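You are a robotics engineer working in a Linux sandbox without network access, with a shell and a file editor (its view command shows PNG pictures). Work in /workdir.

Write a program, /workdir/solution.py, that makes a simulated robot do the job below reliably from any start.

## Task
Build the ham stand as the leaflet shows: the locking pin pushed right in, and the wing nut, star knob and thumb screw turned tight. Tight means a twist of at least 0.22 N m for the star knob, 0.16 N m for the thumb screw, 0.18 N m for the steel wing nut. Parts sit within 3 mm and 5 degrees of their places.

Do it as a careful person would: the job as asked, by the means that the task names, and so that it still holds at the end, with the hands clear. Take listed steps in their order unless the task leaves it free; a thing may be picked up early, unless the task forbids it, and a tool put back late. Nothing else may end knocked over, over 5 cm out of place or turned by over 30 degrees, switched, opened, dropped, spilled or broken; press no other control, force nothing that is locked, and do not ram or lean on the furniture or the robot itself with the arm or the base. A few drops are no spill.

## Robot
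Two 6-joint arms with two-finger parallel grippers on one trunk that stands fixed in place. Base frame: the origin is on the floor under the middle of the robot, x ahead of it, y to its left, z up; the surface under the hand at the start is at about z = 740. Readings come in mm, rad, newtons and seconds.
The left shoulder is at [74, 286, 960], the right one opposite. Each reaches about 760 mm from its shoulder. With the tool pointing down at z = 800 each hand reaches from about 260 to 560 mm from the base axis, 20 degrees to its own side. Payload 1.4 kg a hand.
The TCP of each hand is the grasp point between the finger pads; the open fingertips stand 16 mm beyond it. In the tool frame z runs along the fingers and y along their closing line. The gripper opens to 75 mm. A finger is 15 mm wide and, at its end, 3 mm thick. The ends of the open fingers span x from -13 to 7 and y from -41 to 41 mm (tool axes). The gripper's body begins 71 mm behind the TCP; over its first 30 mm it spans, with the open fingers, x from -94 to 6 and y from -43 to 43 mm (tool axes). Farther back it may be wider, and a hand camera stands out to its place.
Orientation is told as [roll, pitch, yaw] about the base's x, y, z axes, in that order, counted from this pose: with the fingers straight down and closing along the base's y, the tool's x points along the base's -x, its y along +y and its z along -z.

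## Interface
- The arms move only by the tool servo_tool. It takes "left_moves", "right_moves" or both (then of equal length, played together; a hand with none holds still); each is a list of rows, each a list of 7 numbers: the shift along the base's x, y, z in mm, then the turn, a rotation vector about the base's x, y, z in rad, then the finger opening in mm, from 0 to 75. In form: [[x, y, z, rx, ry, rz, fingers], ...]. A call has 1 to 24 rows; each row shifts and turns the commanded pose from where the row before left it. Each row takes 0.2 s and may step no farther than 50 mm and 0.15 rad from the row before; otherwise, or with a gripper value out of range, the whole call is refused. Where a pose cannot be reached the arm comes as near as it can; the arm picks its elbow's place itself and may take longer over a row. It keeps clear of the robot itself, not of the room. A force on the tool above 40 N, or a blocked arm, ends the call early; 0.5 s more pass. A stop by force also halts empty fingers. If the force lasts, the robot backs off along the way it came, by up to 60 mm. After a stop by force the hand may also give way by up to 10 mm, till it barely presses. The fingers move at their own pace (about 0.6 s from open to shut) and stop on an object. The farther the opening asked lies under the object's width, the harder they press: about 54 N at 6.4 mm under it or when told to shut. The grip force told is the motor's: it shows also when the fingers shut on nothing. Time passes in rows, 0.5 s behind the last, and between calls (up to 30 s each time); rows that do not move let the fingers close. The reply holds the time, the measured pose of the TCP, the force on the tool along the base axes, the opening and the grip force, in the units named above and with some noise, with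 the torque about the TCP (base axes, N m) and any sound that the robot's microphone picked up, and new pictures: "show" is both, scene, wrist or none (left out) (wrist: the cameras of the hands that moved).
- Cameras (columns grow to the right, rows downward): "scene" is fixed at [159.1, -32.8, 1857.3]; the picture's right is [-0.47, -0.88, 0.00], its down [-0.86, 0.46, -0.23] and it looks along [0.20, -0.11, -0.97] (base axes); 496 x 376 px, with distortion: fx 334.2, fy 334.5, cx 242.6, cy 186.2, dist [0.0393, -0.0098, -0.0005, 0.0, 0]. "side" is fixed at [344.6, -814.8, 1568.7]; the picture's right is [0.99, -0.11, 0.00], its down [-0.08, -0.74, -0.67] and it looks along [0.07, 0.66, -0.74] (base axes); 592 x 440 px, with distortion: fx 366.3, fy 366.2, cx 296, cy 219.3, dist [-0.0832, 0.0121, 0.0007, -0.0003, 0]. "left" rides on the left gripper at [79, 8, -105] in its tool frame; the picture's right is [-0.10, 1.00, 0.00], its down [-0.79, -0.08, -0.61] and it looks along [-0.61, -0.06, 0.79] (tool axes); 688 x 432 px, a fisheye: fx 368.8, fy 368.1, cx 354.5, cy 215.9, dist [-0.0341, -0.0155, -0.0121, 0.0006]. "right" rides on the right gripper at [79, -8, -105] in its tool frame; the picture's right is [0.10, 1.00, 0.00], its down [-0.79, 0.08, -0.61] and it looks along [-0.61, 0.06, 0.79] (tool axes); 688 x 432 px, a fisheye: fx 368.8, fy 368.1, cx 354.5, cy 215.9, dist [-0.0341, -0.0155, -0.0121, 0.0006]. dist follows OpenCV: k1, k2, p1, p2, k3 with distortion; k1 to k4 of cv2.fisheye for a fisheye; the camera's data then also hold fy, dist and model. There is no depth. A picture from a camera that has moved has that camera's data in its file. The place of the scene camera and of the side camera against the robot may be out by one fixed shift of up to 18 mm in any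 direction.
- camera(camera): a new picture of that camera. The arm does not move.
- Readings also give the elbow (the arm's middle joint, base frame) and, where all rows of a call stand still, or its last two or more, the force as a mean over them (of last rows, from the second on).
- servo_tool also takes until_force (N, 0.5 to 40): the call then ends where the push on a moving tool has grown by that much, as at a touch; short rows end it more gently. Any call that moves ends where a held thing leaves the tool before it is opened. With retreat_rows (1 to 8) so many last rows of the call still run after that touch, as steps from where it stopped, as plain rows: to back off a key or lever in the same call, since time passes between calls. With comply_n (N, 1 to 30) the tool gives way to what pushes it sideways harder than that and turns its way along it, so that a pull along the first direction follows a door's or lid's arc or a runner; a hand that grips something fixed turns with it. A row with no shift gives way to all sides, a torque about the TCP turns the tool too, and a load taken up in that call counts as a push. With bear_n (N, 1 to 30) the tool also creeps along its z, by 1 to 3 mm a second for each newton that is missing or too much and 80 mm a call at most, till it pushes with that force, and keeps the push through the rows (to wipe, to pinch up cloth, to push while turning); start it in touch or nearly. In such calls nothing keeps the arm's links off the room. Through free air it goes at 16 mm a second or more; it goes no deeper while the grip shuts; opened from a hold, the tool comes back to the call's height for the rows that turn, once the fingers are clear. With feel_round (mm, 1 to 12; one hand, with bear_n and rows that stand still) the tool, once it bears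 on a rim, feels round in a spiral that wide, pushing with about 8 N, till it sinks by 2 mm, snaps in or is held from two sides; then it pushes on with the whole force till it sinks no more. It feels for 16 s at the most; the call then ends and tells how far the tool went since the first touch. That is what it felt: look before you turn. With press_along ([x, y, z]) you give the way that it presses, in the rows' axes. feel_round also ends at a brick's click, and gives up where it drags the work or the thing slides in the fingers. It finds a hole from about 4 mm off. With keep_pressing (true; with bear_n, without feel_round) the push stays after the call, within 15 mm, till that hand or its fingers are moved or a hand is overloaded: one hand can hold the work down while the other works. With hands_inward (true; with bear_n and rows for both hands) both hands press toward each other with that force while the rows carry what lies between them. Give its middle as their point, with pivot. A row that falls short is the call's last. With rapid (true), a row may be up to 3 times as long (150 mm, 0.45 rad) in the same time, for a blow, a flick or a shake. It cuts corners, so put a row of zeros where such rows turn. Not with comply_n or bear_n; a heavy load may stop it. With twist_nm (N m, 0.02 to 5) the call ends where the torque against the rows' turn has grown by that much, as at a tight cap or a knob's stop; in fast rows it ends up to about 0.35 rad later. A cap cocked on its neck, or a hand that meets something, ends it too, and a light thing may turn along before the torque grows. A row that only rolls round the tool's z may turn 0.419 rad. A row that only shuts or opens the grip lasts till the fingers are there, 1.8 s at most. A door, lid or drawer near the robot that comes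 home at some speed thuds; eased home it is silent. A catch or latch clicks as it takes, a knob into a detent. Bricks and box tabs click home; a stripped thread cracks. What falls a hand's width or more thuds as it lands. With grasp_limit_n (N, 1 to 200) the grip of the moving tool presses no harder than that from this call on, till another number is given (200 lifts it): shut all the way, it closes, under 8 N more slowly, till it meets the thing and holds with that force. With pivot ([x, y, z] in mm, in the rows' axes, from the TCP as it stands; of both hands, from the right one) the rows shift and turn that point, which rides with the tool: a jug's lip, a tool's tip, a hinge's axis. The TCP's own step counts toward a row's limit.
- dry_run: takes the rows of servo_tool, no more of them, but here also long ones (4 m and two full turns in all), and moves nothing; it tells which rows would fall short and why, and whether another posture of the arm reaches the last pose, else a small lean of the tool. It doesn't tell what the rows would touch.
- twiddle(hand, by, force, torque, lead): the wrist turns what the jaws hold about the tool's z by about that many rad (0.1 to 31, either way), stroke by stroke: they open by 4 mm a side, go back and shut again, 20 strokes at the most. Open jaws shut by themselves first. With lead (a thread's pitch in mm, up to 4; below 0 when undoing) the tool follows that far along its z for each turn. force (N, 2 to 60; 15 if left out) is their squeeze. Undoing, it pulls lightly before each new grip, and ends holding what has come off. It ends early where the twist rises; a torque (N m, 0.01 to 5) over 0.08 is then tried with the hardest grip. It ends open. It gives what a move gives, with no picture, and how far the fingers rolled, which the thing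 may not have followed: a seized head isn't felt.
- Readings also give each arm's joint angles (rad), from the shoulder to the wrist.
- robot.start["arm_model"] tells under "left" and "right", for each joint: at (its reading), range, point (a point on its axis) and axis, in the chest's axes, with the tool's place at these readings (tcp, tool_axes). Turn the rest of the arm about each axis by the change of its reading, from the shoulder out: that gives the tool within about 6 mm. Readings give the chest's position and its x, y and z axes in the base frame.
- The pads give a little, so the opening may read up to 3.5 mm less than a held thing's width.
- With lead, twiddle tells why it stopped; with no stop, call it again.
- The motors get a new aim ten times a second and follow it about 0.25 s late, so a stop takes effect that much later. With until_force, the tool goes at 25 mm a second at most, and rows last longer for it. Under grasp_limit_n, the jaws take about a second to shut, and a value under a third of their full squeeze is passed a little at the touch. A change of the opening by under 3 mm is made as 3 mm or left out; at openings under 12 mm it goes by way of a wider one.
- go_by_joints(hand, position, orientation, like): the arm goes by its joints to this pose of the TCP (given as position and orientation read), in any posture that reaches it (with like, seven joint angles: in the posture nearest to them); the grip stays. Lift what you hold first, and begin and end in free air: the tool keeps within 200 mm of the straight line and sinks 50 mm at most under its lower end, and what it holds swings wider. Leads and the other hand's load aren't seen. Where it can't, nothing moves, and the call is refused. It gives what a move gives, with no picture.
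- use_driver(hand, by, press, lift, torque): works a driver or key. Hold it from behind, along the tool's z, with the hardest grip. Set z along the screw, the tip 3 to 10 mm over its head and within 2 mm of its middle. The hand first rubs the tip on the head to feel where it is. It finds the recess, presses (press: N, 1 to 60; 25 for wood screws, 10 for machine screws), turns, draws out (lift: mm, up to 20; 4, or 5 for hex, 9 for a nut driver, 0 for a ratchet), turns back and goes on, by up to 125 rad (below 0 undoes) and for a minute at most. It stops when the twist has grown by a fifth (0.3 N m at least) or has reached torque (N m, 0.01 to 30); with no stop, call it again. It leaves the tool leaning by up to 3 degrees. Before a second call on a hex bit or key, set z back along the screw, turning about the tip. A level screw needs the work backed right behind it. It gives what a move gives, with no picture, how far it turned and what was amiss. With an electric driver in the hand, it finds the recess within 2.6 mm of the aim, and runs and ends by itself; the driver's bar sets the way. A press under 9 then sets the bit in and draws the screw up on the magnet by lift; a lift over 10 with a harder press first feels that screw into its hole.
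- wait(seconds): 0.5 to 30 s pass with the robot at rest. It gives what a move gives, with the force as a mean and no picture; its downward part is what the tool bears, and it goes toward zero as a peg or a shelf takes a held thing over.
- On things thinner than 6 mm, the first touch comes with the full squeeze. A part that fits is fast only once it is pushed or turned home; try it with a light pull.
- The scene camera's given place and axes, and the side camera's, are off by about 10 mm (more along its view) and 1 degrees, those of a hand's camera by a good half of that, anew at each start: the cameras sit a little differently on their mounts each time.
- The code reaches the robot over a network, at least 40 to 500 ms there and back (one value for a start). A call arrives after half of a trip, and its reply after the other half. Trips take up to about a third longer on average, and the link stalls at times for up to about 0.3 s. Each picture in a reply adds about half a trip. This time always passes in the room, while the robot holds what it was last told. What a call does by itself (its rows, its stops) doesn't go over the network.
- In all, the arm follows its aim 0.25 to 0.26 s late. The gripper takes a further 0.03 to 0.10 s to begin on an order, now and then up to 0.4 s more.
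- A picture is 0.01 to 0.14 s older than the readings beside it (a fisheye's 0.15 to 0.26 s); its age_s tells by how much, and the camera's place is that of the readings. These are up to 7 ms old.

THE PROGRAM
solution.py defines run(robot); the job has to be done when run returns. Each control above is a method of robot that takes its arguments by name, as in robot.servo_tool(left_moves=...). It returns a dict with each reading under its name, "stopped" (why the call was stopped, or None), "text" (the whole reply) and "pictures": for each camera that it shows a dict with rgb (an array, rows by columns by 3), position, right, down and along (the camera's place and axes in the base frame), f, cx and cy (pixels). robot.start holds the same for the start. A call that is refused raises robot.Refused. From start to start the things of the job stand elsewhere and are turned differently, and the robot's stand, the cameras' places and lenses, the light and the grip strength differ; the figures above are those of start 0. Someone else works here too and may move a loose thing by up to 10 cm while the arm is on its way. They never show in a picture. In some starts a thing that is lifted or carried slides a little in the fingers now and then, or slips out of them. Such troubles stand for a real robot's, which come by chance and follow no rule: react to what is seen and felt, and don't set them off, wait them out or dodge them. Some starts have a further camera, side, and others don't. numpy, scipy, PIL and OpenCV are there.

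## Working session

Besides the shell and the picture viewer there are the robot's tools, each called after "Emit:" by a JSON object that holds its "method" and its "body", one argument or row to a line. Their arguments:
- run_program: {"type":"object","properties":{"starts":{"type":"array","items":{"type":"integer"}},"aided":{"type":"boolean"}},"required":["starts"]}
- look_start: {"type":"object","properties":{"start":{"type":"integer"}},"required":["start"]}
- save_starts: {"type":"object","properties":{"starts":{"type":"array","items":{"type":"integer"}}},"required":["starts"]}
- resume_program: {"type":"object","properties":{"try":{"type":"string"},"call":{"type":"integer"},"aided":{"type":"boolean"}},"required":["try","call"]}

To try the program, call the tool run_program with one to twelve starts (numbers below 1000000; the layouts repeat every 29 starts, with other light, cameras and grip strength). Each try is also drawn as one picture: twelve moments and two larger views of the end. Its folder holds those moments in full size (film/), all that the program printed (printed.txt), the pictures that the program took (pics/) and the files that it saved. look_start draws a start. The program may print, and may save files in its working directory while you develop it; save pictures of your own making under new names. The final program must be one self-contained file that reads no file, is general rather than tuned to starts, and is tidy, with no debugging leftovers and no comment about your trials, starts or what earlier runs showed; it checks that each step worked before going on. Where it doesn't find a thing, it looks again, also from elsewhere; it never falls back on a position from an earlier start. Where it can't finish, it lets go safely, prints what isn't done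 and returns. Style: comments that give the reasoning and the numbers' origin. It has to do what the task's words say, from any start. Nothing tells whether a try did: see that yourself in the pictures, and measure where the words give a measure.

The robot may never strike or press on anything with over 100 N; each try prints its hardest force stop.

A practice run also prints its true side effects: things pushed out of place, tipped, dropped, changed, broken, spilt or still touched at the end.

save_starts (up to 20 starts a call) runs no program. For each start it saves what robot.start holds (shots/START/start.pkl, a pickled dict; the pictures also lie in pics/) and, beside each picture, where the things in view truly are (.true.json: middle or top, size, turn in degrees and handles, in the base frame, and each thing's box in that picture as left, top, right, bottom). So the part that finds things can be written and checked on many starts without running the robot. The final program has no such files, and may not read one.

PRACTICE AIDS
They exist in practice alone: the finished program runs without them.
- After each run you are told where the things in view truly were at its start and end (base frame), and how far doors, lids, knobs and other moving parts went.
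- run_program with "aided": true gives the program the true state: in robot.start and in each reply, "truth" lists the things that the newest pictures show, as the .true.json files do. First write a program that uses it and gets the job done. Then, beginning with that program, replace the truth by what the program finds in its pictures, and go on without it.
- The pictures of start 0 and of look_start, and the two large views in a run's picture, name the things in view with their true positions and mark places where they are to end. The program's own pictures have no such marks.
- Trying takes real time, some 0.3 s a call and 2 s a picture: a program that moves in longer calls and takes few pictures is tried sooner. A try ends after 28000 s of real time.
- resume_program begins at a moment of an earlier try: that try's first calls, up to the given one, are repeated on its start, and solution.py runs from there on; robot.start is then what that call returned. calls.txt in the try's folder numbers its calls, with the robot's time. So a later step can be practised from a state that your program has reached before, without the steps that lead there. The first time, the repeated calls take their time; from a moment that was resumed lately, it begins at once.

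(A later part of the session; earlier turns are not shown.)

```bash
cd /workdir && cat src/e_arm.py src/f_bench.py
```

```text
# ------------------------------------------------------------------ the arms
# Link lengths and joint ranges are those of robot.start["arm_model"]. The
# third of the seven joint readings never moves and is left out.

LOWER = np.array([-2.583, -1.535, 0.035, -1.535, 0.035, -2.059])
UPPER = np.array([3.019, 2.059, 3.054, 1.535, 3.106, 2.059])
TOOL_DOWN = np.diag([-1.0, 1.0, -1.0])
UPPER_ARM, FOREARM, FOREARM_BEND = 264.0, np.hypot(245, 60), np.arctan2(60, 245)
WRIST_DROP, WRIST_IN_TOOL = 74.0, np.array([-44, 0, -166.3])
OPEN = 75.0


def about_axis(axis, angle):
    return Rotation.from_rotvec(np.reshape(angle, (-1, 1)) * axis).as_matrix().reshape(*np.shape(angle), 3, 3)


def forward(side, joints):
    """Tool poses, and the shoulder, elbow, two wrist points and wrist motor, for any stack of joint angles."""
    q1, q2, q3, q4, q5, q6 = np.moveaxis(joints, -1, 0)
    yaw, fore, hand = -side * q1, q2 + q3 - np.pi / 2 - FOREARM_BEND, q2 + q3 + q4 - np.pi
    out = np.cumsum([20 + 0 * q1, UPPER_ARM * np.sin(q2), FOREARM * np.cos(fore),
                     -WRIST_DROP * np.sin(hand), 72 * np.cos(hand)], axis=0)
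    up = np.cumsum([960 + 0 * q1, UPPER_ARM * np.cos(q2), -FOREARM * np.sin(fore),
                    -WRIST_DROP * np.cos(hand), -72 * np.sin(hand)], axis=0)
    points = np.moveaxis(np.stack([60 + out * np.cos(yaw), 300 * side + out * np.sin(yaw), up], axis=-1), 0, -2)
    tools = np.zeros((*np.shape(q1), 4, 4))
    tools[..., :3, :3] = (about_axis(Z, yaw) @ about_axis(Y, hand) @ about_axis(X, side * (q5 - np.pi / 2))
                          @ about_axis(Z, side * q6) @ TOOL_DOWN)
    tools[..., :3, 3] = points[..., 3, :] - tools[..., :3, :3] @ WRIST_IN_TOOL
    tools[..., 3, 3] = 1
    return tools, points


def inverse(side, tools):
    """Joint angles for any stack of tool poses, and their room to the nearest limit (below 0: out of reach)."""
    wrist = tools[..., :3, 3] + tools[..., :3, :3] @ WRIST_IN_TOOL - (60, 300 * side, 960)
    yaw = np.arctan2(wrist[..., 1], wrist[..., 0])
    cos, sin = np.cos(yaw)[..., None], np.sin(yaw)[..., None]
    x, y, z = np.moveaxis(tools[..., :3, :3] @ TOOL_DOWN, -2, 0)
    x, y = cos * x + sin * y, cos * y - sin * x
    hand = np.arctan2(x[..., 2], z[..., 2])
    out = np.hypot(wrist[..., 0], wrist[..., 1]) - 20 + WRIST_DROP * np.sin(hand)
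    up = wrist[..., 2] + WRIST_DROP * np.cos(hand)
    fold = (out ** 2 + up ** 2 - UPPER_ARM ** 2 - FOREARM ** 2) / (2 * UPPER_ARM * FOREARM)
    elbow = np.arccos(fold.clip(-1, 1))
    q2 = np.arctan2(out, up) - np.arctan2(FOREARM * np.sin(elbow), UPPER_ARM + FOREARM * np.cos(elbow))
    q3 = elbow + FOREARM_BEND
    joints = np.stack([-side * yaw, q2, q3, wrap(hand + np.pi - q2 - q3),
                       np.pi / 2 - side * np.arcsin(y[..., 2].clip(-1, 1)),
                       side * np.arctan2(y[..., 0], y[..., 1])], axis=-1)
    # A nearly straight elbow, a wrist folded by 80 degrees and a wrist over the shoulder count as limits too.
    return joints, np.min([np.minimum(joints - LOWER, UPPER - joints).min(axis=-1), 2 * (0.95 - fold),
                           1.4 - abs(joints[..., 4] - np.pi / 2), wrist[..., 0] / 200 - 0.1], axis=0)


def jacobian(side, joints):
    """The tool's twist in its own axes for a turn of each joint."""
    tools = forward(side, joints + np.vstack([np.zeros(6), 1e-5 * np.eye(6)]))[0]
    change = inv(tools[0]) @ tools[1:] / 1e-5
    return np.vstack([change[:, :3, 3].T, change[:, 2, 1], change[:, 0, 2], change[:, 1, 0]])


def gravity(side, joints):
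    """Torque of the arm's weight on each joint in N m, from rough link masses."""
    tools, points = forward(side, joints + np.vstack([np.zeros(6), 1e-5 * np.eye(6)]))
    energy = points[..., 2] @ [0, 1.25, 0.7, 0.6, 0] + 0.7 * apply(tools, [(-40, 0, -90)])[:, 0, 2]
    return -9.81e-3 * (energy[1:] - energy[0]) / 1e-5


def tool_pose(place, yaw=0.0, pitch=0.0):
    """The fingers point down, then lean forward by pitch; then all turns about the vertical."""
    return pose(place, rot(yaw * Z) @ rot(-pitch * Y) @ TOOL_DOWN)


class Friction:
    """How far each motor trails its command: an offset from load and drift, and friction either way.

    A small Kalman filter per joint learns the offset and the friction's scale.
    """

    # From slow test moves, in rad: the lag at no load and per N m, and its scatter from move to move.
    IDLE = np.array([6.5, 4, 4, 11, 11, 11]) / 1000
    PER_LOAD = np.array([0, 2.3, 2.8, 6, 12, 0]) / 1000
    SCATTER = np.array([2, 1.8, 2.8, 3.3, 2.2, 2]) / 1000

    def __init__(self, side):
        self.side = side
        self.state, self.doubt = np.tile([0.0, 1.0], (6, 1)), np.tile(np.diag([0.005, 0.2]) ** 2, (6, 1, 1))

    def slopes(self, motors, way):
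        return np.column_stack([np.ones(6), way * (self.IDLE + self.PER_LOAD * abs(gravity(self.side, motors)))])

    def lag(self, motors, way=np.zeros(6)):
        """How far the command must lead motors that go this way (-1, 1; 0 leaves them at ease)."""
        return (self.slopes(motors, way) * self.state).sum(axis=1)

    def blur(self, amount):
        self.doubt += (self.SCATTER[:, None, None] * np.diag([1, 0]) + np.diag([0, 0.02])) ** 2 * amount

    def learn(self, motors, way, lag):
        slopes = self.slopes(motors, way)
        spread = np.einsum("jab,jb->ja", self.doubt, slopes)
        gain = spread * (abs(way) / ((slopes * spread).sum(axis=1) + self.SCATTER ** 2))[:, None]
        self.state += gain * (lag - self.lag(motors, way)).clip(-0.03, 0.03)[:, None]
        self.doubt -= gain[:, :, None] * spread[:, None]


class Arm:
    """One arm, steered by the true angles of its links.

    A link stands off its motor by a zero error, by the gear's play and by
    sag; these are learnt from pictures. A motor stands off its command by
    friction; that is learnt from the readings.
    """

    # Half the play in rad, from slow test moves.
    PLAY = np.array([3.1, 1.5, 0.5, 2.2, 5.2, 8.5]) / 1000
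    # What the model leaves unexplained; it changes as a joint moves.
    WOBBLE = np.array([1.5, 1.5, 2, 3, 4, 4]) / 1000

    def __init__(self, robot, belief, name):
        self.robot, self.belief, self.name = robot, belief, name
        self.side = side = 1 if name == "left" else -1
        self.errors = np.concatenate([np.zeros(6), self.PLAY, np.zeros(12)])
        self.slot = belief.join(self, np.concatenate([
            [0.03] * 6, 0.4 * self.PLAY + 0.0005, [1e-6, 0.001, 0.002, 0.01, 0.01, 1e-6], self.WOBBLE]))
        # The camera's place as told; its true mount is off by some mm, most along its view.
        along = unit(np.array([-0.6094, -0.0599 * side, 0.7906]))
        down = unit(np.cross(along, [-0.0978 * side, 0.9952, 0]))
        self.told_mount = pose((79, 7.85 * side, -104.85), np.column_stack([np.cross(down, along), down, along]))
        self.camera = Frame(belief, self, self.told_mount, [3.5, 3.5, 7, 0.008, 0.008, 0.008])
        self.slack = np.zeros(6)        # where each link is within its play, -1 to 1
        self.friction = Friction(side)
        self.held, self.grip, self.order = None, None, OPEN
        self.motors = self.command = self.read_motors(robot.start)
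        self.read(robot.start)

    # -- where it is

    def read_motors(self, reply):
        axes = Rotation.from_euler("xyz", reply[self.name + "_orientation"]).as_matrix() @ TOOL_DOWN
        by_pose = inverse(self.side, pose(reply[self.name + "_position"], axes))[0]
        # Both kinds of reading carry some 0.5 mrad of noise.
        return (by_pose + np.delete(reply[self.name + "_joint angles"], 2)) / 2

    def read(self, reply):
        self.opening, self.squeeze = reply[self.name + "_opening"], reply[self.name + "_gripper_force"]
        self.force = np.array(reply[self.name + "_ft_force"])
        self.track(self.read_motors(reply))

    def track(self, motors):
        """Takes up a move of the motors: the play first, then the links follow."""
        step, self.motors = motors - self.motors, motors
        self.slack = (self.slack - step / self.errors[6:12].clip(0.0005)).clip(-1, 1)
        self.shake(np.exp(-abs(step) / 0.4))

    def shake(self, keep=np.zeros(6)):
        wobble = slice(self.slot.stop - 6, self.slot.stop)
        self.belief.fade(wobble, keep, np.diag(self.WOBBLE ** 2 * (1 - keep ** 2)))
        self.errors[-6:] *= keep

    def features(self, motors, slack):
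        return np.hstack([np.eye(6), np.diag(slack), np.diag(gravity(self.side, motors)), np.eye(6)])

    @property
    def joints(self):
        return self.motors + self.features(self.motors, self.slack) @ self.errors

    @property
    def pose(self):
        return forward(self.side, self.joints)[0]

    def slopes(self):
        out = np.zeros((6, len(self.belief.covariance)))
        out[:, self.slot] = jacobian(self.side, self.joints) @ self.features(self.motors, self.slack)
        return out

    def correct(self, step):
        self.errors += step

    def solve(self, tools):
        """Link angles for tool poses, and the room that they leave the motors."""
        joints, room = inverse(self.side, tools)
        motors = joints - self.errors[:6]
        return joints, np.minimum(room, np.minimum(motors - LOWER, UPPER - motors).min(axis=-1))

    # -- moving it

    def send(self, commands, opening=None, **options):
        """Plays motor commands, a row each unless the step is too long. Returns why it stopped, if it did."""
        self.order = self.order if opening is None else opening
        steps = [self.command]
        for command in commands:
            command = command.clip(LOWER + 0.003, UPPER - 0.003)
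            distance, angle = apart(*forward(self.side, np.array([steps[-1], command]))[0])
            count = int(max(distance / 42, angle / 0.125, abs(command - steps[-1]).max() / 0.125)) + 1
            steps += list(np.linspace(steps[-1], command, count + 1)[1:])
        for first in range(0, len(steps) - 1, 24):
            part = np.array(steps[first:first + 25])
            tools = forward(self.side, part)[0]
            rows = [[*(b[:3, 3] - a[:3, 3]), *rotvec(b[:3, :3] @ a[:3, :3].T), self.order]
                    for a, b in zip(tools, tools[1:])]
            reply = self.robot.servo_tool(**{self.name + "_moves": np.array(rows).tolist()}, **options)
            if not reply["stopped"]:
                for command in part[1:-1]:  # the way the motors took decides where the play lies
                    low, high = (command - self.friction.lag(command, way) for way in (1, -1))
                    if ((self.motors < low - 0.02) | (self.motors > high + 0.02)).any():
                        self.track(self.motors.clip(low - 0.02, high + 0.02))
            self.read(reply)
            self.command, self.reply = part[-1], reply
            if reply["stopped"]:
                self.command = self.motors
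                return reply["stopped"]
        return None

    def commands(self, path):
        """Motor commands that take the links through these angles, and the way each motor goes last."""
        out, way, here = [], np.zeros(6), self.joints
        motors, slack = self.motors, self.slack
        for joints in path:
            moving = abs(joints - here) > 0.0003
            turn = np.where(moving, np.sign(joints - here), way)
            slack = np.where(moving, -turn, slack)
            if (turn != way).any() and not out:  # take up the friction first, so that all joints start together
                out.append(motors + self.friction.lag(motors, turn))
            way, here = turn, np.where(moving, joints, here)
            motors = np.where(moving, joints - self.features(motors, slack) @ self.errors, motors)
            motors = np.where(moving, joints - self.features(motors, slack) @ self.errors, motors)
            out.append(motors + self.friction.lag(motors, way))
        return out, way, motors

    def follow(self, path, opening=None, free=True, **options):
        """Moves along link angles. In free air the lag that remains is friction, and is learnt."""
        start = self.motors
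        commands, way, _ = self.commands(path)
        stopped = self.send(commands + commands[-1:], opening, **options)
        self.friction.blur(0.15 + 8 * norm(self.motors - start))
        if free and not stopped:
            self.friction.learn(self.motors, way, self.command - self.motors)
        return stopped

    def relax(self, opening=None, **options):
        """Sets the command where the motors are, so that they neither press nor creep."""
        return self.send([self.motors + self.friction.lag(self.motors)], opening, **options)

    def clasp(self, opening, **options):
        """Works the fingers with the arm at rest."""
        self.send([self.command] * 2, opening, **options)

    def through(self, tools):
        """Link angles through some tool poses, which must all be in reach."""
        joints, room = self.solve(np.array(tools))
        if room.min() < min(-0.01, self.solve(self.pose)[1] - 0.01):
            raise Trouble(f"the {self.name} arm does not reach")
        return joints

    def line(self, goal, step=8.0):
        """Link angles along the straight line to a tool pose."""
        start = self.pose
        distance, angle = apart(start, goal)
        count = int(max(distance / step, angle * 150 / step)) + 1
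        return self.through([between(start, goal, k / count) for k in range(1, count + 1)])

    def settle(self, goal, within=0.7, point=(0, 0, 0), loose=None):
        """Brings a point of the tool within so many mm of its place at a pose near by; along loose it may miss thrice that.

        Each joint that moves stops a little at random, so only as few of them move as it takes.
        """
        weights = np.diag([1, 1, 1, 50, 50, 50.0])
        if loose is not None:
            loose = goal[:3, :3].T @ loose
            weights[:3, :3] -= 2 / 3 * np.outer(loose, loose)
        weights = weights @ adjoint(pose(-np.asarray(point, float)))
        subsets = np.array(list(itertools.product((0, 1), repeat=6))[1:])
        for _ in range(8):
            miss = weights @ to_twist(inv(self.pose) @ goal)
            if norm(miss) < within:
                break
            slopes = weights @ jacobian(self.side, self.joints)
            steps = np.linalg.pinv(slopes * subsets[:, None]) @ miss
            scatter = (slopes ** 2).sum(axis=0) * Friction.SCATTER ** 2
            step = steps[(((steps @ slopes.T - miss) ** 2).sum(axis=1) + subsets @ scatter).argmin()]
            if self.follow(np.linspace(self.joints, self.joints + step, int(norm(miss) / 8) + 2)[1:]):
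                break

    def wiggle(self, start, shift, radius):
        """Goes slowly along a line in small circles, so that what meets a rim lightly slips into its hole."""
        across = unit(np.cross(shift, X if abs(unit(shift)[2]) > 0.5 else Z))
        shares = np.linspace(0, 1, 23)[1:]
        radii = radius * np.minimum(1, np.minimum(4 * shares, 8 * (1 - shares)))
        circles = about_axis(unit(shift), 22 * shares + np.random.uniform(0, 2 * np.pi)) @ across * radii[:, None]
        self.follow(self.through([shifted(start, share * shift + aside) for share, aside in zip(shares, circles)]), free=False)

    def look(self):
        self.relax(show="wrist")
        return View(self.reply["pictures"][self.name])


# ------------------------------------------------------------------ the bench

# Balls along an arm: shares of the five points that forward() gives, and radii.
LINK_SHARES = np.array([[1 - s, s, 0, 0, 0] for s in (0, 0.25, 0.5, 0.75)]
                       + [[0, 1 - s, s, 0, 0] for s in np.linspace(0, 1, 6)] + [[0, 0, 0, 1, 0], [0, 0, 0, 0, 1]])
LINK_RADII = np.array([45, 38, 38, 38, 45, 45, 45, 42, 40, 40, 42, 44])


class Bench:
    """Both arms and the things on the table: seeing them, and moving among them."""

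    def __init__(self, robot):
        self.belief, self.things = Belief(), {}
        self.table = Frame(self.belief, None, np.eye(4), np.zeros(6))
        # Until the table is surveyed the hands stay above its tallest part and near the robot.
        self.floor, self.area = TABLE + 190, np.array([[150, -700], [900, 520]])
        self.left, self.right = self.arms = [Arm(robot, self.belief, name) for name in ("left", "right")]
        self.rng = np.random.default_rng(0)
        for arm in self.arms:
            self.find_mount(arm, View(robot.start["pictures"][arm.name]))

    def other(self, arm):
        return self.right if arm is self.left else self.left

    def add(self, kind):
        if kind not in self.things:
            self.things[kind] = Thing(self.table, kind)
        return self.things[kind]

    # -- seeing

    def find_mount(self, arm, view):
        """The fingers in the picture tell how the camera sits on the hand."""
        seen = inv(arm.camera.local)
        slopes = -adjoint(arm.camera.local) @ arm.camera.slopes_in(arm)
        prior = self.belief.predict(slopes) + np.diag([0.3, 0.1, 0.3, 0.002, 0.002, 0.002]) ** 2
        fit = Fit(view, fingers(round(arm.opening, 1)), seen, prior, [(PALM, seen, 2)])
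        if fit.support > 0.5:
            self.belief.learn(slopes, prior, fit.twist, fit.covariance)
        return fit

    def screens(self, arm, thing=None):
        """What may hide a thing from a hand's camera."""
        back = inv(arm.camera.pose)
        out = [(model, back @ hand.pose, margin) for hand, margin in ((arm, 0.8), (self.other(arm), 4))
               for model in (fingers(round(2 * hand.opening) / 2), PALM)]
        return out + [(other.model, back @ other.pose, -0.3) for other in self.things.values() if other is not thing]

    def fit(self, arm, view, thing, screens=None, turn=np.eye(4)):
        seen = inv(arm.camera.pose) @ thing.pose @ turn
        slopes = adjoint(inv(turn)) @ thing.slopes_in(arm.camera)
        # No fit is better than the model and the lens: some 0.1 mm and 0.2 % of the distance.
        middle = apply(seen, thing.model.middle)
        sight = seen[:3, :3].T @ middle
        floor = np.diag([0.1] * 3 + [0.1 / thing.model.radius] * 3) ** 2
        floor[:3, :3] += 0.002 ** 2 * np.outer(sight, sight)
        carry = adjoint(pose(thing.model.middle))
        prior = self.belief.predict(slopes) + carry @ floor @ carry.T
        fit = Fit(view, thing.model, seen, prior, screens or self.screens(arm, thing))
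        fit.slopes, fit.prior = slopes, prior
        return fit

    def observe(self, arm, view, thing, least=0.4, screens=None):
        """Corrects the belief by a thing's edges in a new picture; tells whether they were there."""
        fit = self.fit(arm, view, thing, screens)
        found = fit.count > 8 and fit.support > least and fit.surprise < 40
        if found:
            self.belief.learn(fit.slopes, fit.prior, fit.twist, fit.covariance)
        return found

    # -- keeping clear

    def clearance(self, arm, joints, opening, ignore=(), load=None, others=None):
        """The least gap in mm between the arm and anything else, for a stack of joint angles.

        load is (kind, pose in the tool) of a thing in the hand; others are the other arm's angles, if not its present ones.
        """
        tools, points = forward(arm.side, joints)
        balls = hand_balls(round(opening))
        if load:
            balls = np.vstack([balls, np.pad(apply(load[1], load[0].skin), ((0, 0), (0, 1)))])
        links = LINK_SHARES @ points
        centres = np.concatenate([apply(tools, balls[:, :3]), links[:, 4:]], axis=1)
        radii = np.r_[balls[:, 3], LINK_RADII[4:]]
        x, y, z = np.moveaxis(centres, -1, 0)
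        # Table, wall on the left, and the robot's stand: the slab under its shoulders and the pole.
        gaps = np.min([z - self.floor, self.area[1, 1] - y, np.maximum(x - 135, z - 900), np.maximum(x - 40, abs(y) - 90)], axis=0)
        obstacles = [(thing.model, thing.pose) for thing in self.things.values() if thing not in ignore and thing is not arm.held]
        other = self.other(arm)
        if other not in ignore:
            tool, points = forward(other.side, other.joints if others is None else others)
            obstacles.append((hand_body(round(other.opening) if others is None else 60), tool))
            spans = cdist(centres.reshape(-1, 3), LINK_SHARES @ points) - LINK_RADII - 10
            gaps = np.minimum(gaps, spans.min(axis=1).reshape(gaps.shape))
        low, high = centres.min(axis=(0, 1)) - 70, centres.max(axis=(0, 1)) + 70
        for model, where in obstacles:
            middle = apply(where, model.middle)
            if (middle > low - model.radius).all() and (middle < high + model.radius).all():
                near = (x - middle[0]) ** 2 + (y - middle[1]) ** 2 + (z - middle[2]) ** 2 < (model.radius + 30 + radii) ** 2
                if near.any():
                    gaps[near] = np.minimum(gaps[near], model.gap(apply(inv(where), centres[near])))
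        # The hand must also miss its own arm, up to the middle of the forearm.
        some = np.flatnonzero(radii[:len(balls)] > 18).tolist() + list(range(0, len(balls), 12))
        own = np.linalg.norm(centres[:, some, None] - links[:, None, :8], axis=-1) - radii[some, None] - LINK_RADII[:8]
        return np.minimum((gaps - radii).min(axis=1), own.min(axis=(1, 2)) + 10)

    def route(self, arm, goal, opening):
        """Corners of a path in joint space that keeps 20 mm off, as far as its ends allow."""
        start = arm.joints
        load = (arm.held.kind, arm.held.local) if arm.held else None
        ends = self.clearance(arm, np.array([start, goal]), opening, load=load)
        lever = np.array([450, 450, 400, 250, 180, 100])

        def length(a, b):
            return np.linalg.norm((a - b) * lever, axis=-1)

        def free(a, b):
            joints = np.linspace(a, b, int(length(a, b) / 15) + 2)[1:]
            wanted = np.minimum(20, np.minimum(ends[0] + 0.15 * length(joints, start),
                                               ends[1] + 0.15 * length(joints, goal)) - 1.5)
            return all((self.clearance(arm, joints[k::3], opening, load=load) >= wanted[k::3]).all()
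                       for k in range(min(3, len(joints))))

        trees = [[[start]], [[goal]]]  # each node is the path from its root
        path = [start, goal] if free(start, goal) else None
        for attempt in range(400):
            if path:
                break
            # Ways round lead mostly upward: shoulder back, elbow open.
            aim = start + self.rng.uniform(-0.1, 1.1) * (goal - start)
            aim += min(0.3 + attempt / 40, 2) * self.rng.normal([0, -0.25, -0.05, 0, 0, 0], 0.25)
            aim[1:4] -= 0 if attempt % 2 else (0.05, 0.15, -0.1)
            if abs(inverse(arm.side, forward(arm.side, aim)[0])[0] - aim).max() > 1e-6 or \
                    arm.solve(forward(arm.side, aim)[0])[1] < 0.04:
                continue
            joined = []
            for tree in trees:
                for branch in sorted(tree, key=lambda nodes: length(nodes[-1], aim))[:2]:
                    if free(branch[-1], aim):
                        tree.append(branch + [aim])
                        joined.append(tree[-1])
                        break
            if len(joined) == 2:
                path = joined[0] + joined[1][-2::-1]
        if not path:
            raise Trouble(f"the {arm.name} arm finds no free way")
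        for k in range(len(path) - 2, 0, -1):
            if free(path[k - 1], path[k + 1]):
                del path[k]
        return path

    def travel(self, arm, goal, opening=None):
        """Goes to link angles by a free way."""
        for _ in range(3):
            corners = self.route(arm, goal, max(arm.opening, opening or 0))
            path = []
            for a, b in zip(corners, corners[1:]):
                # Short first and last steps keep the arm from swinging wide.
                count = int(abs(b - a).max() / 0.08) + 3
                shares = np.linspace(0, 1, count + 1)[1:]
                path += list(a + (b - a) * (0.15 * shares + 0.85 * shares ** 2 * (3 - 2 * shares))[:, None])
            if not arm.follow(path, opening) and abs(arm.joints - goal).max() < 0.06:
                return
            arm.relax()
        raise Trouble(f"the {arm.name} arm is stopped on its way")
```

```bash
cd /workdir && cat src/g_search.py
```

```text
# ------------------------------------------------------------------ finding things

def ramp(values, low, high):
    return ((values - low) / (high - low)).clip(0, 1)


class Shot:
    """A picture with the state of the arm that took it, kept for searching."""

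    def __init__(self, arm, view):
        self.arm, self.view, self.state = arm, view, (arm.motors, arm.slack)
        hand = inv(arm.camera.local)
        self.screens = [(fingers(round(2 * arm.opening) / 2), hand, 1.5), (PALM, hand, 1.5)]
        self.clear = ~(self.cover(*self.screens[0][:2]) | self.cover(*self.screens[1][:2]))
        self.camera = arm.camera.pose

    @contextlib.contextmanager
    def revisit(self):
        """Thinks of the arm as it stood for this picture."""
        arm = self.arm
        now, (arm.motors, arm.slack) = (arm.motors, arm.slack), self.state
        arm.shake()
        yield
        arm.motors, arm.slack = now
        arm.shake()

    def cover(self, model, seen):
        """The pixels that a model covers, with a rim of 3 px."""
        mask = np.zeros(self.view.rgb.shape[:2], np.uint8)
        for solid in model.solids:
            ends = solid.points[[edge[:2] for edge in solid.edges]]
            points = apply(seen, np.linspace(ends[:, 0], ends[:, 1], 9).reshape(-1, 3))
            points = points[points[:, 2] > 5]
            if len(points):
                cv2.fillConvexPoly(mask, cv2.convexHull(self.view.project(points).astype(np.int32)), 1)
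        return cv2.dilate(mask, np.ones((7, 7), np.uint8)) > 0

    def at(self, image, points):
        """Values of an image at a grid of points of the room, and whether each is in view."""
        pixels = self.view.project(apply(inv(self.camera), points))
        return sample(image, pixels), self.view.inside(pixels) & (sample(self.clear.astype(np.uint8), pixels) > 0)

    def colours(self, green):
        """How wooden, steely and dark each pixel is against the table's green.

        Red over green exceeds the table's by 0.15 on steel and 0.45 on wood;
        green over blue by 0.4 on wood; the knob is a third as bright.
        """
        light, red, yellow = np.moveaxis(self.view.channels - green, 2, 0)
        wood = ramp(red, 0.15, 0.3) * ramp(yellow, 0.05, 0.2)
        dark = ramp(-light, 0.6, 0.95) * (1 - wood)
        return {"wood": wood, "dark": dark, "steel": ramp(red, 0.04, 0.11) * (1 - wood) * (1 - dark)}


def level_grid(low, high, cell, height):
    x, y = np.meshgrid(np.arange(low[0], high[0], cell), np.arange(low[1], high[1], cell), indexing="ij")
    return np.dstack([x, y, np.full(x.shape, height)])


class Finder:
    """Searches the table for things by colour and shape, and confirms them by their edges."""

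    # Inward swing, reach, pitch and inward turn of the hand for a round of pictures. Together
    # they show each spot of the table at least twice; 1000 mm up the hand passes over everything.
    ROUND = [(60, 300, 0, -70), (45, 250, 10, -35), (25, 380, 10, 10), (-15, 350, 10, 105),
             (0, 300, 10, -20), (-15, 350, 0, -70)]

    def __init__(self, bench):
        self.bench, self.green = bench, {}

    def station(self, arm, swing, reach, pitch, turn, height=1000):
        yaw = -arm.side * swing * DEG
        place = (60 + reach * np.cos(yaw), 300 * arm.side + reach * np.sin(yaw), height)
        return arm.solve(tool_pose(place, yaw, pitch * DEG) @ yawed(arm.side * turn * DEG))[0]

    def park(self, arm):
        goal = self.station(arm, -22, 220, 10, 0, 1020)
        if abs(arm.joints - goal).max() > 0.1:
            self.bench.travel(arm, goal)

    def round(self):
        shots = []
        for arm in self.bench.arms:
            self.park(self.bench.other(arm))
            for station in self.ROUND:
                with contextlib.suppress(Trouble):
                    self.bench.travel(arm, self.station(arm, *station), 0)  # shut fingers hide the least
                    shots.append(Shot(arm, arm.look()))
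        return shots

    def calibrate(self):
        """Finds the board and learns the arms' errors from it; gives the pictures."""
        bench, shots = self.bench, self.round()
        self.find_table(shots)
        self.find_board(shots)
        for arm in bench.arms[::-1]:
            self.park(bench.other(arm))
            for _ in range(5):
                with contextlib.suppress(Trouble):
                    bench.travel(arm, self.telling_view(arm))
                    view = arm.look()
                    bench.observe(arm, view, bench.things[BOARD])
                    shots.append(Shot(arm, view))
        for shot in shots:
            with shot.revisit():
                shot.camera = shot.arm.camera.pose
        self.find_table(shots)
        return shots

    def survey(self, shots):
        self.find_leaflet(shots)
        for kind in (HOLDER, ARM, POST, PIN, RING, REST, KNOB, SCREW, NUT):
            self.find(kind, shots)
        self.bench.floor = TABLE

    def find_table(self, shots):
        """The table's colour in each camera, and where that colour ends."""
        grid = level_grid((100, -900), (1100, 900), 8, TABLE)
        votes = np.zeros(grid.shape[:2])
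        for arm in self.bench.arms:
            seen = [(shot, *shot.at(shot.view.channels, grid)) for shot in shots if shot.arm is arm]
            # Nothing else there has so little red in it as the table.
            middle = (abs(grid[..., :2] - (450, 0)) < (250, 450)).all(axis=-1)
            colours = np.vstack([values[ok & middle] for _, values, ok in seen])
            self.green[arm] = np.median(colours[colours[:, 1] < np.percentile(colours[:, 1], 60)], axis=0)
            for shot, values, ok in seen:
                votes += ok * np.where(abs(values - self.green[arm])[..., 1:].max(axis=-1) < 0.07, 1, -1)
        rows, columns = np.nonzero(cv2.erode((votes > 0).astype(np.uint8), np.ones((5, 5), np.uint8)))
        self.bench.area = np.percentile(grid[rows, columns, :2], [0.2, 99.8], axis=0) + [[-16], [16]]

    def find_leaflet(self, shots):
        """It stands on a patch of table that no picture shows, facing the robot; green shows before and beside it."""
        grid, board = level_grid((100, -900), (1100, 900), 8, TABLE), self.bench.things[BOARD]
        free = np.zeros(grid.shape[:2])
        for shot in shots:
            values, ok = shot.at(shot.view.channels, grid)
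            free = np.maximum(free, ok & (abs(values - self.green[shot.arm])[..., 1:].max(axis=-1) < 0.07))
        free[BOARD.model.distance(apply(inv(board.pose), grid + 10 * Z)) < 8] = 0.5
        found = []
        for yaw in np.arange(-135, -45, 2) * DEG:
            x, y, _ = np.moveaxis(apply(yawed(-yaw), level_grid((-320, -320), (321, 321), 8, 0)), -1, 0)
            inside = (abs(x) < 206) & (y > 4) & (y < 190)
            before, beside = (abs(x) < 210) & (abs(y + 12) < 10), (abs(abs(x) - 225) < 12) & (abs(y - 40) < 50)
            scores = cv2.filter2D(free, -1, sum(sign * part / part.sum() for sign, part in ((-2, inside), (1, before), (1, beside))))
            found.append((scores.max(), yawed(yaw, grid.reshape(-1, 3)[scores.argmax()])))
        score, where = max(found, key=lambda entry: entry[0])
        if score > 1:  # of 2
            self.bench.add(LEAFLET).lay(where, 8, 0.03)

    def find_board(self, shots):
        bench = self.bench
        guess = self.candidates(BOARD, shots)[0][1]
        shots = sorted(shots, key=lambda shot: -self.share(shot, BOARD, guess))
        # Before they are calibrated, the cameras are up to 20 mm and some degrees off.
        ends = [self.weigh(BOARD, guess @ turn, shots, [10, 10, 8, 0.03, 0.03, 0.04]) for turn in BOARD.alike]
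        board = bench.add(BOARD)
        bench.table.blur([15, 15, 0, 0, 0, 0.04], guess)
        board.lay(max(ends, key=lambda end: end[0])[1], 0.1, 0.0005)
        count = 0
        for shot in shots:
            if self.share(shot, BOARD, board.pose) > 0.3:
                with shot.revisit():
                    count += bench.observe(shot.arm, shot.view, board, 0.5, shot.screens)
        if count < 3:
            raise Trouble("the board is not found")

    def telling_view(self, arm):
        """Link angles that show the board and at which the arm's pose is least sure."""
        bench, board = self.bench, self.bench.things[BOARD]
        joints = bench.rng.uniform([-0.4, -0.8, 0.7, -0.6, 0.6, -1.8], [1.1, 1.0, 2.4, 1.4, 2.5, 1.8], (3000, 6))
        tools = forward(arm.side, joints)[0]
        seen = apply(inv(tools @ arm.camera.local), board.middle[None])[:, 0]
        # The middle of the picture's free half lies 16 degrees above its centre.
        good = (unit(seen) @ (0, -0.28, 0.96) > 0.95) & (seen[:, 2] < 480) & (tools[:, 0, 3] < 520)
        joints = joints[good & (arm.solve(tools)[1] > 0.08)][:60]
        joints = joints[bench.clearance(arm, joints, arm.opening) > 20]
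        if not len(joints):
            raise Trouble("no view of the board")
        doubts = []
        for angles in joints:
            slopes = arm.features(angles, np.sign(arm.joints - angles))[:, :-6]
            doubt = slopes @ bench.belief.covariance[arm.slot, arm.slot][:-6, :-6] @ slopes.T
            lever = np.diag([1, 1, 1, 150, 150, 150]) @ jacobian(arm.side, angles)
            doubts.append(np.trace(lever @ doubt @ lever.T))
        return joints[np.argmax(doubts)]

    def viewpoints(self, arm, points, used=(), rise=55 * DEG, ignore=(), room=25):
        """(cost, link angles) of the best place for a camera to see some points from, if there is one.

        It is near, about rise above level, and far in angle from the camera places already used.
        """
        bench, rng, count, middle = self.bench, self.bench.rng, 3000, np.mean(points, axis=0)
        high, around = rng.normal(rise, 0.3, count).clip(0.1, 1.5), rng.uniform(0, 2 * np.pi, count)
        ways = np.column_stack([np.cos(high) * np.cos(around), np.cos(high) * np.sin(around), np.sin(high)])
        least = 130 + 1.2 * np.linalg.norm(points - middle, axis=1).max()
        distance = least + rng.exponential(60, count)
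        right = unit(np.cross(ways, rng.normal(size=(count, 3))))
        cameras = np.tile(np.eye(4), (count, 1, 1))
        # The part of the picture that the fingers leave free lies 17 degrees above its centre.
        cameras[:, :3, :3] = np.stack([right, np.cross(right, ways), -ways], axis=-1) @ rot(-17 * DEG * X)
        cameras[:, :3, 3] = middle + ways * distance[:, None]
        joints, reach = arm.solve(cameras @ inv(arm.camera.local))
        costs = (distance - least) / 60 + 2 * abs(high - rise) + 0.05 / reach.clip(0.01) + 0.3 * abs(joints - arm.joints).max(axis=1)
        for place in used:
            costs += 4 * (ways @ unit(place - middle)).clip(0) ** 4
        order = [k for k in np.argsort(costs) if reach[k] > 0.08][:80]
        other = bench.other(arm)
        screens = [(thing.model, thing.pose) for thing in bench.things.values() if thing not in ignore]
        screens.append((hand_body(round(other.opening)), other.pose))
        links, best = LINK_SHARES @ forward(other.side, other.joints)[1], (np.inf, None)
        for k, gap in zip(order, bench.clearance(arm, joints[order], 0) if order else ()):
            if gap > room and costs[k] < best[0]:
                eye = cameras[k, :3, 3]
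                hidden = np.any([model.hides(apply(inv(where), eye), apply(inv(where), points)) for model, where in screens], axis=0)
                behind = (cdist(np.linspace(eye, middle, 12), links) < LINK_RADII).any()
                best = min(best, (costs[k] + 8 * max(hidden.mean(), behind), joints[k]), key=lambda entry: entry[0])
        return best

    def share(self, shot, kind, where):
        return shot.at(shot.view.channels, apply(where, kind.skin)[None])[1].mean()

    def candidates(self, kind, shots, area=None):
        """Poses at which the thing's colour fills its cross-sections and ends at their rims, best first."""
        images = []
        for shot in shots:  # what is explained by a known thing says nothing
            colours = shot.colours(self.green[shot.arm])
            known = np.zeros(shot.clear.shape, np.float32)
            for other in self.bench.things.values():
                if other.kind is not kind:
                    covered = shot.cover(other.model, inv(shot.camera) @ other.pose)
                    known = np.maximum(known, covered * (1 if other.kind is LEAFLET else colours[other.kind.colour]))
            images.append(np.dstack([colours[kind.colour], 1 - known]).astype(np.float32))
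        low, high = self.bench.area if area is None else np.clip(area, *self.bench.area)
        cell = float(np.clip(kind.model.radius / 18, 2.5, 8))
        pad = int((kind.model.radius + 30) / cell)
        yaws = np.linspace(0, 2 * np.pi, int(np.clip(kind.model.radius / 2, 24, 72)), endpoint=False)
        rng, found = np.random.default_rng(0), []
        for rest in kind.rests + kind.perches:
            rest = shifted(rest, -apply(rest, kind.model.middle) * (1, 1, 0))
            levels = []
            for height in np.percentile(apply(rest, kind.skin)[:, 2], [15, 50, 85]) - 1:
                grid, total, weight = level_grid(low, high, cell, height), 0.02, 0.3
                for shot, image in zip(shots, images):
                    values, ok = shot.at(image, grid)
                    trust = ok * values[..., 1] * 300 ** 2 / ((grid - shot.camera[:3, 3]) ** 2).sum(axis=-1)
                    total, weight = total + trust * values[..., 0], weight + trust
                local = level_grid((-pad * cell,) * 2, (pad * cell,) * 2, cell, height)
                inside = kind.model.gap(apply(inv(rest), local)) < 1.5
                away = cv2.distanceTransform((~inside).astype(np.uint8), cv2.DIST_L2, 3) * cell
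                rim = (away > cell) & (away < 8 + 2 * cell)
                levels.append((np.pad((total / weight) ** 1.5, 2 * pad, constant_values=0.2).astype(np.float32),
                               [rng.permutation(local[part])[:70] for part in (inside, rim)]))
            # Only spots with much of the colour about them are worth all the turns.
            size = 2 * int(0.4 * kind.model.radius / cell) + 3
            dense = cv2.blur(sum(level for level, _ in levels), (size, size))[2 * pad:-2 * pad, 2 * pad:-2 * pad]
            dense -= 0.7 * cv2.blur(dense, (3 * size, 3 * size))
            i, j = np.unravel_index(np.argsort(-dense, axis=None)[:2500], dense.shape)
            scores = np.zeros((len(yaws), len(i)))
            for score, yaw in zip(scores, yaws):
                for level, parts in levels:
                    for sign, points in zip((1, -1), parts):
                        steps = np.round(apply(yawed(yaw), points)[:, :2] / cell).astype(int) + 2 * pad
                        cells = (i * level.shape[1] + j)[:, None] + steps @ (level.shape[1], 1)
                        score += sign * level.ravel()[cells].mean(axis=1) / len(levels)
            for _ in range(3):
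                k, n = np.unravel_index(scores.argmax(), scores.shape)
                found.append((scores[k, n], yawed(yaws[k], grid[i[n], j[n]] * (1, 1, 0)) @ rest))
                near = np.hypot(i - i[n], j - j[n]) * cell < 0.3 * kind.model.radius + 8
                for turn in kind.same:
                    twin = found[-1][1] @ turn @ inv(rest)
                    if twin[2, 2] > 0.9:
                        scores[np.outer(abs(wrap(yaws - heading(twin[:3, 0]))) < 0.7, near)] = -1
        return sorted((entry for entry in found if self.vacant(kind, entry[1])), key=lambda entry: -entry[0])

    def vacant(self, kind, where):
        """Whether a pose leaves the known things their room."""
        skin = apply(where, kind.skin)
        return all((other.model.gap(apply(inv(other.pose), skin)) < -3).mean() < 0.1
                   for other in self.bench.things.values() if other.kind is not kind)

    def weigh(self, kind, where, shots, sigma=None):
        """Fits a guess in the three best pictures; gives the evidence and the mean of the fitted poses."""
        middle = apply(where, kind.model.middle)
        shots = sorted(shots, key=lambda shot: -self.share(shot, kind, where) / norm(shot.camera[:3, 3] - middle))[:3]
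        size = max(kind.model.radius / 70, 1)
        root = adjoint(inv(where) @ pose(middle)) * (sigma or [3 * size, 3 * size, 1.5, 0.012, 0.012, 0.12 / size])
        fits = []
        for shot in shots:
            back = inv(shot.camera)
            screens = shot.screens + [(other.model, back @ other.pose, -0.3)
                                      for other in self.bench.things.values() if other.kind is not kind]
            fits.append(Fit(shot.view, kind.model, back @ where, root @ root.T, screens))
        weights = np.array([max(fit.evidence, 0) + 1e-3 for fit in fits])
        moved = where @ from_twist(weights @ [fit.twist for fit in fits] / weights.sum())
        turn = rotvec(moved[:3, :3] @ where[:3, :3].T)[2]
        where = shifted(turned(where, middle, turn * Z), (apply(moved, kind.model.middle) - middle) * (1, 1, 0))
        return sum(fit.evidence for fit in fits) / max(sum(fit.count for fit in fits), 10), where

    def find(self, kind, shots, area=None):
        """Looks for a thing in some pictures and, if it is there, believes so."""
        guesses = self.candidates(kind, shots, area)
        best, answer, self.log = 0.1, None, []
        for score, guess in guesses[:5]:
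            if score > max(0.7 * guesses[0][0], 0.1):
                for turn in kind.alike:
                    evidence, where = self.weigh(kind, guess @ turn, shots)
                    self.log.append((kind, score, evidence, where))
                    if evidence + score > best:
                        best, answer = evidence + score, where
        if answer is not None:
            self.bench.add(kind).lay(answer, 3, min(4 / kind.model.radius, 0.15))
        return answer is not None
```

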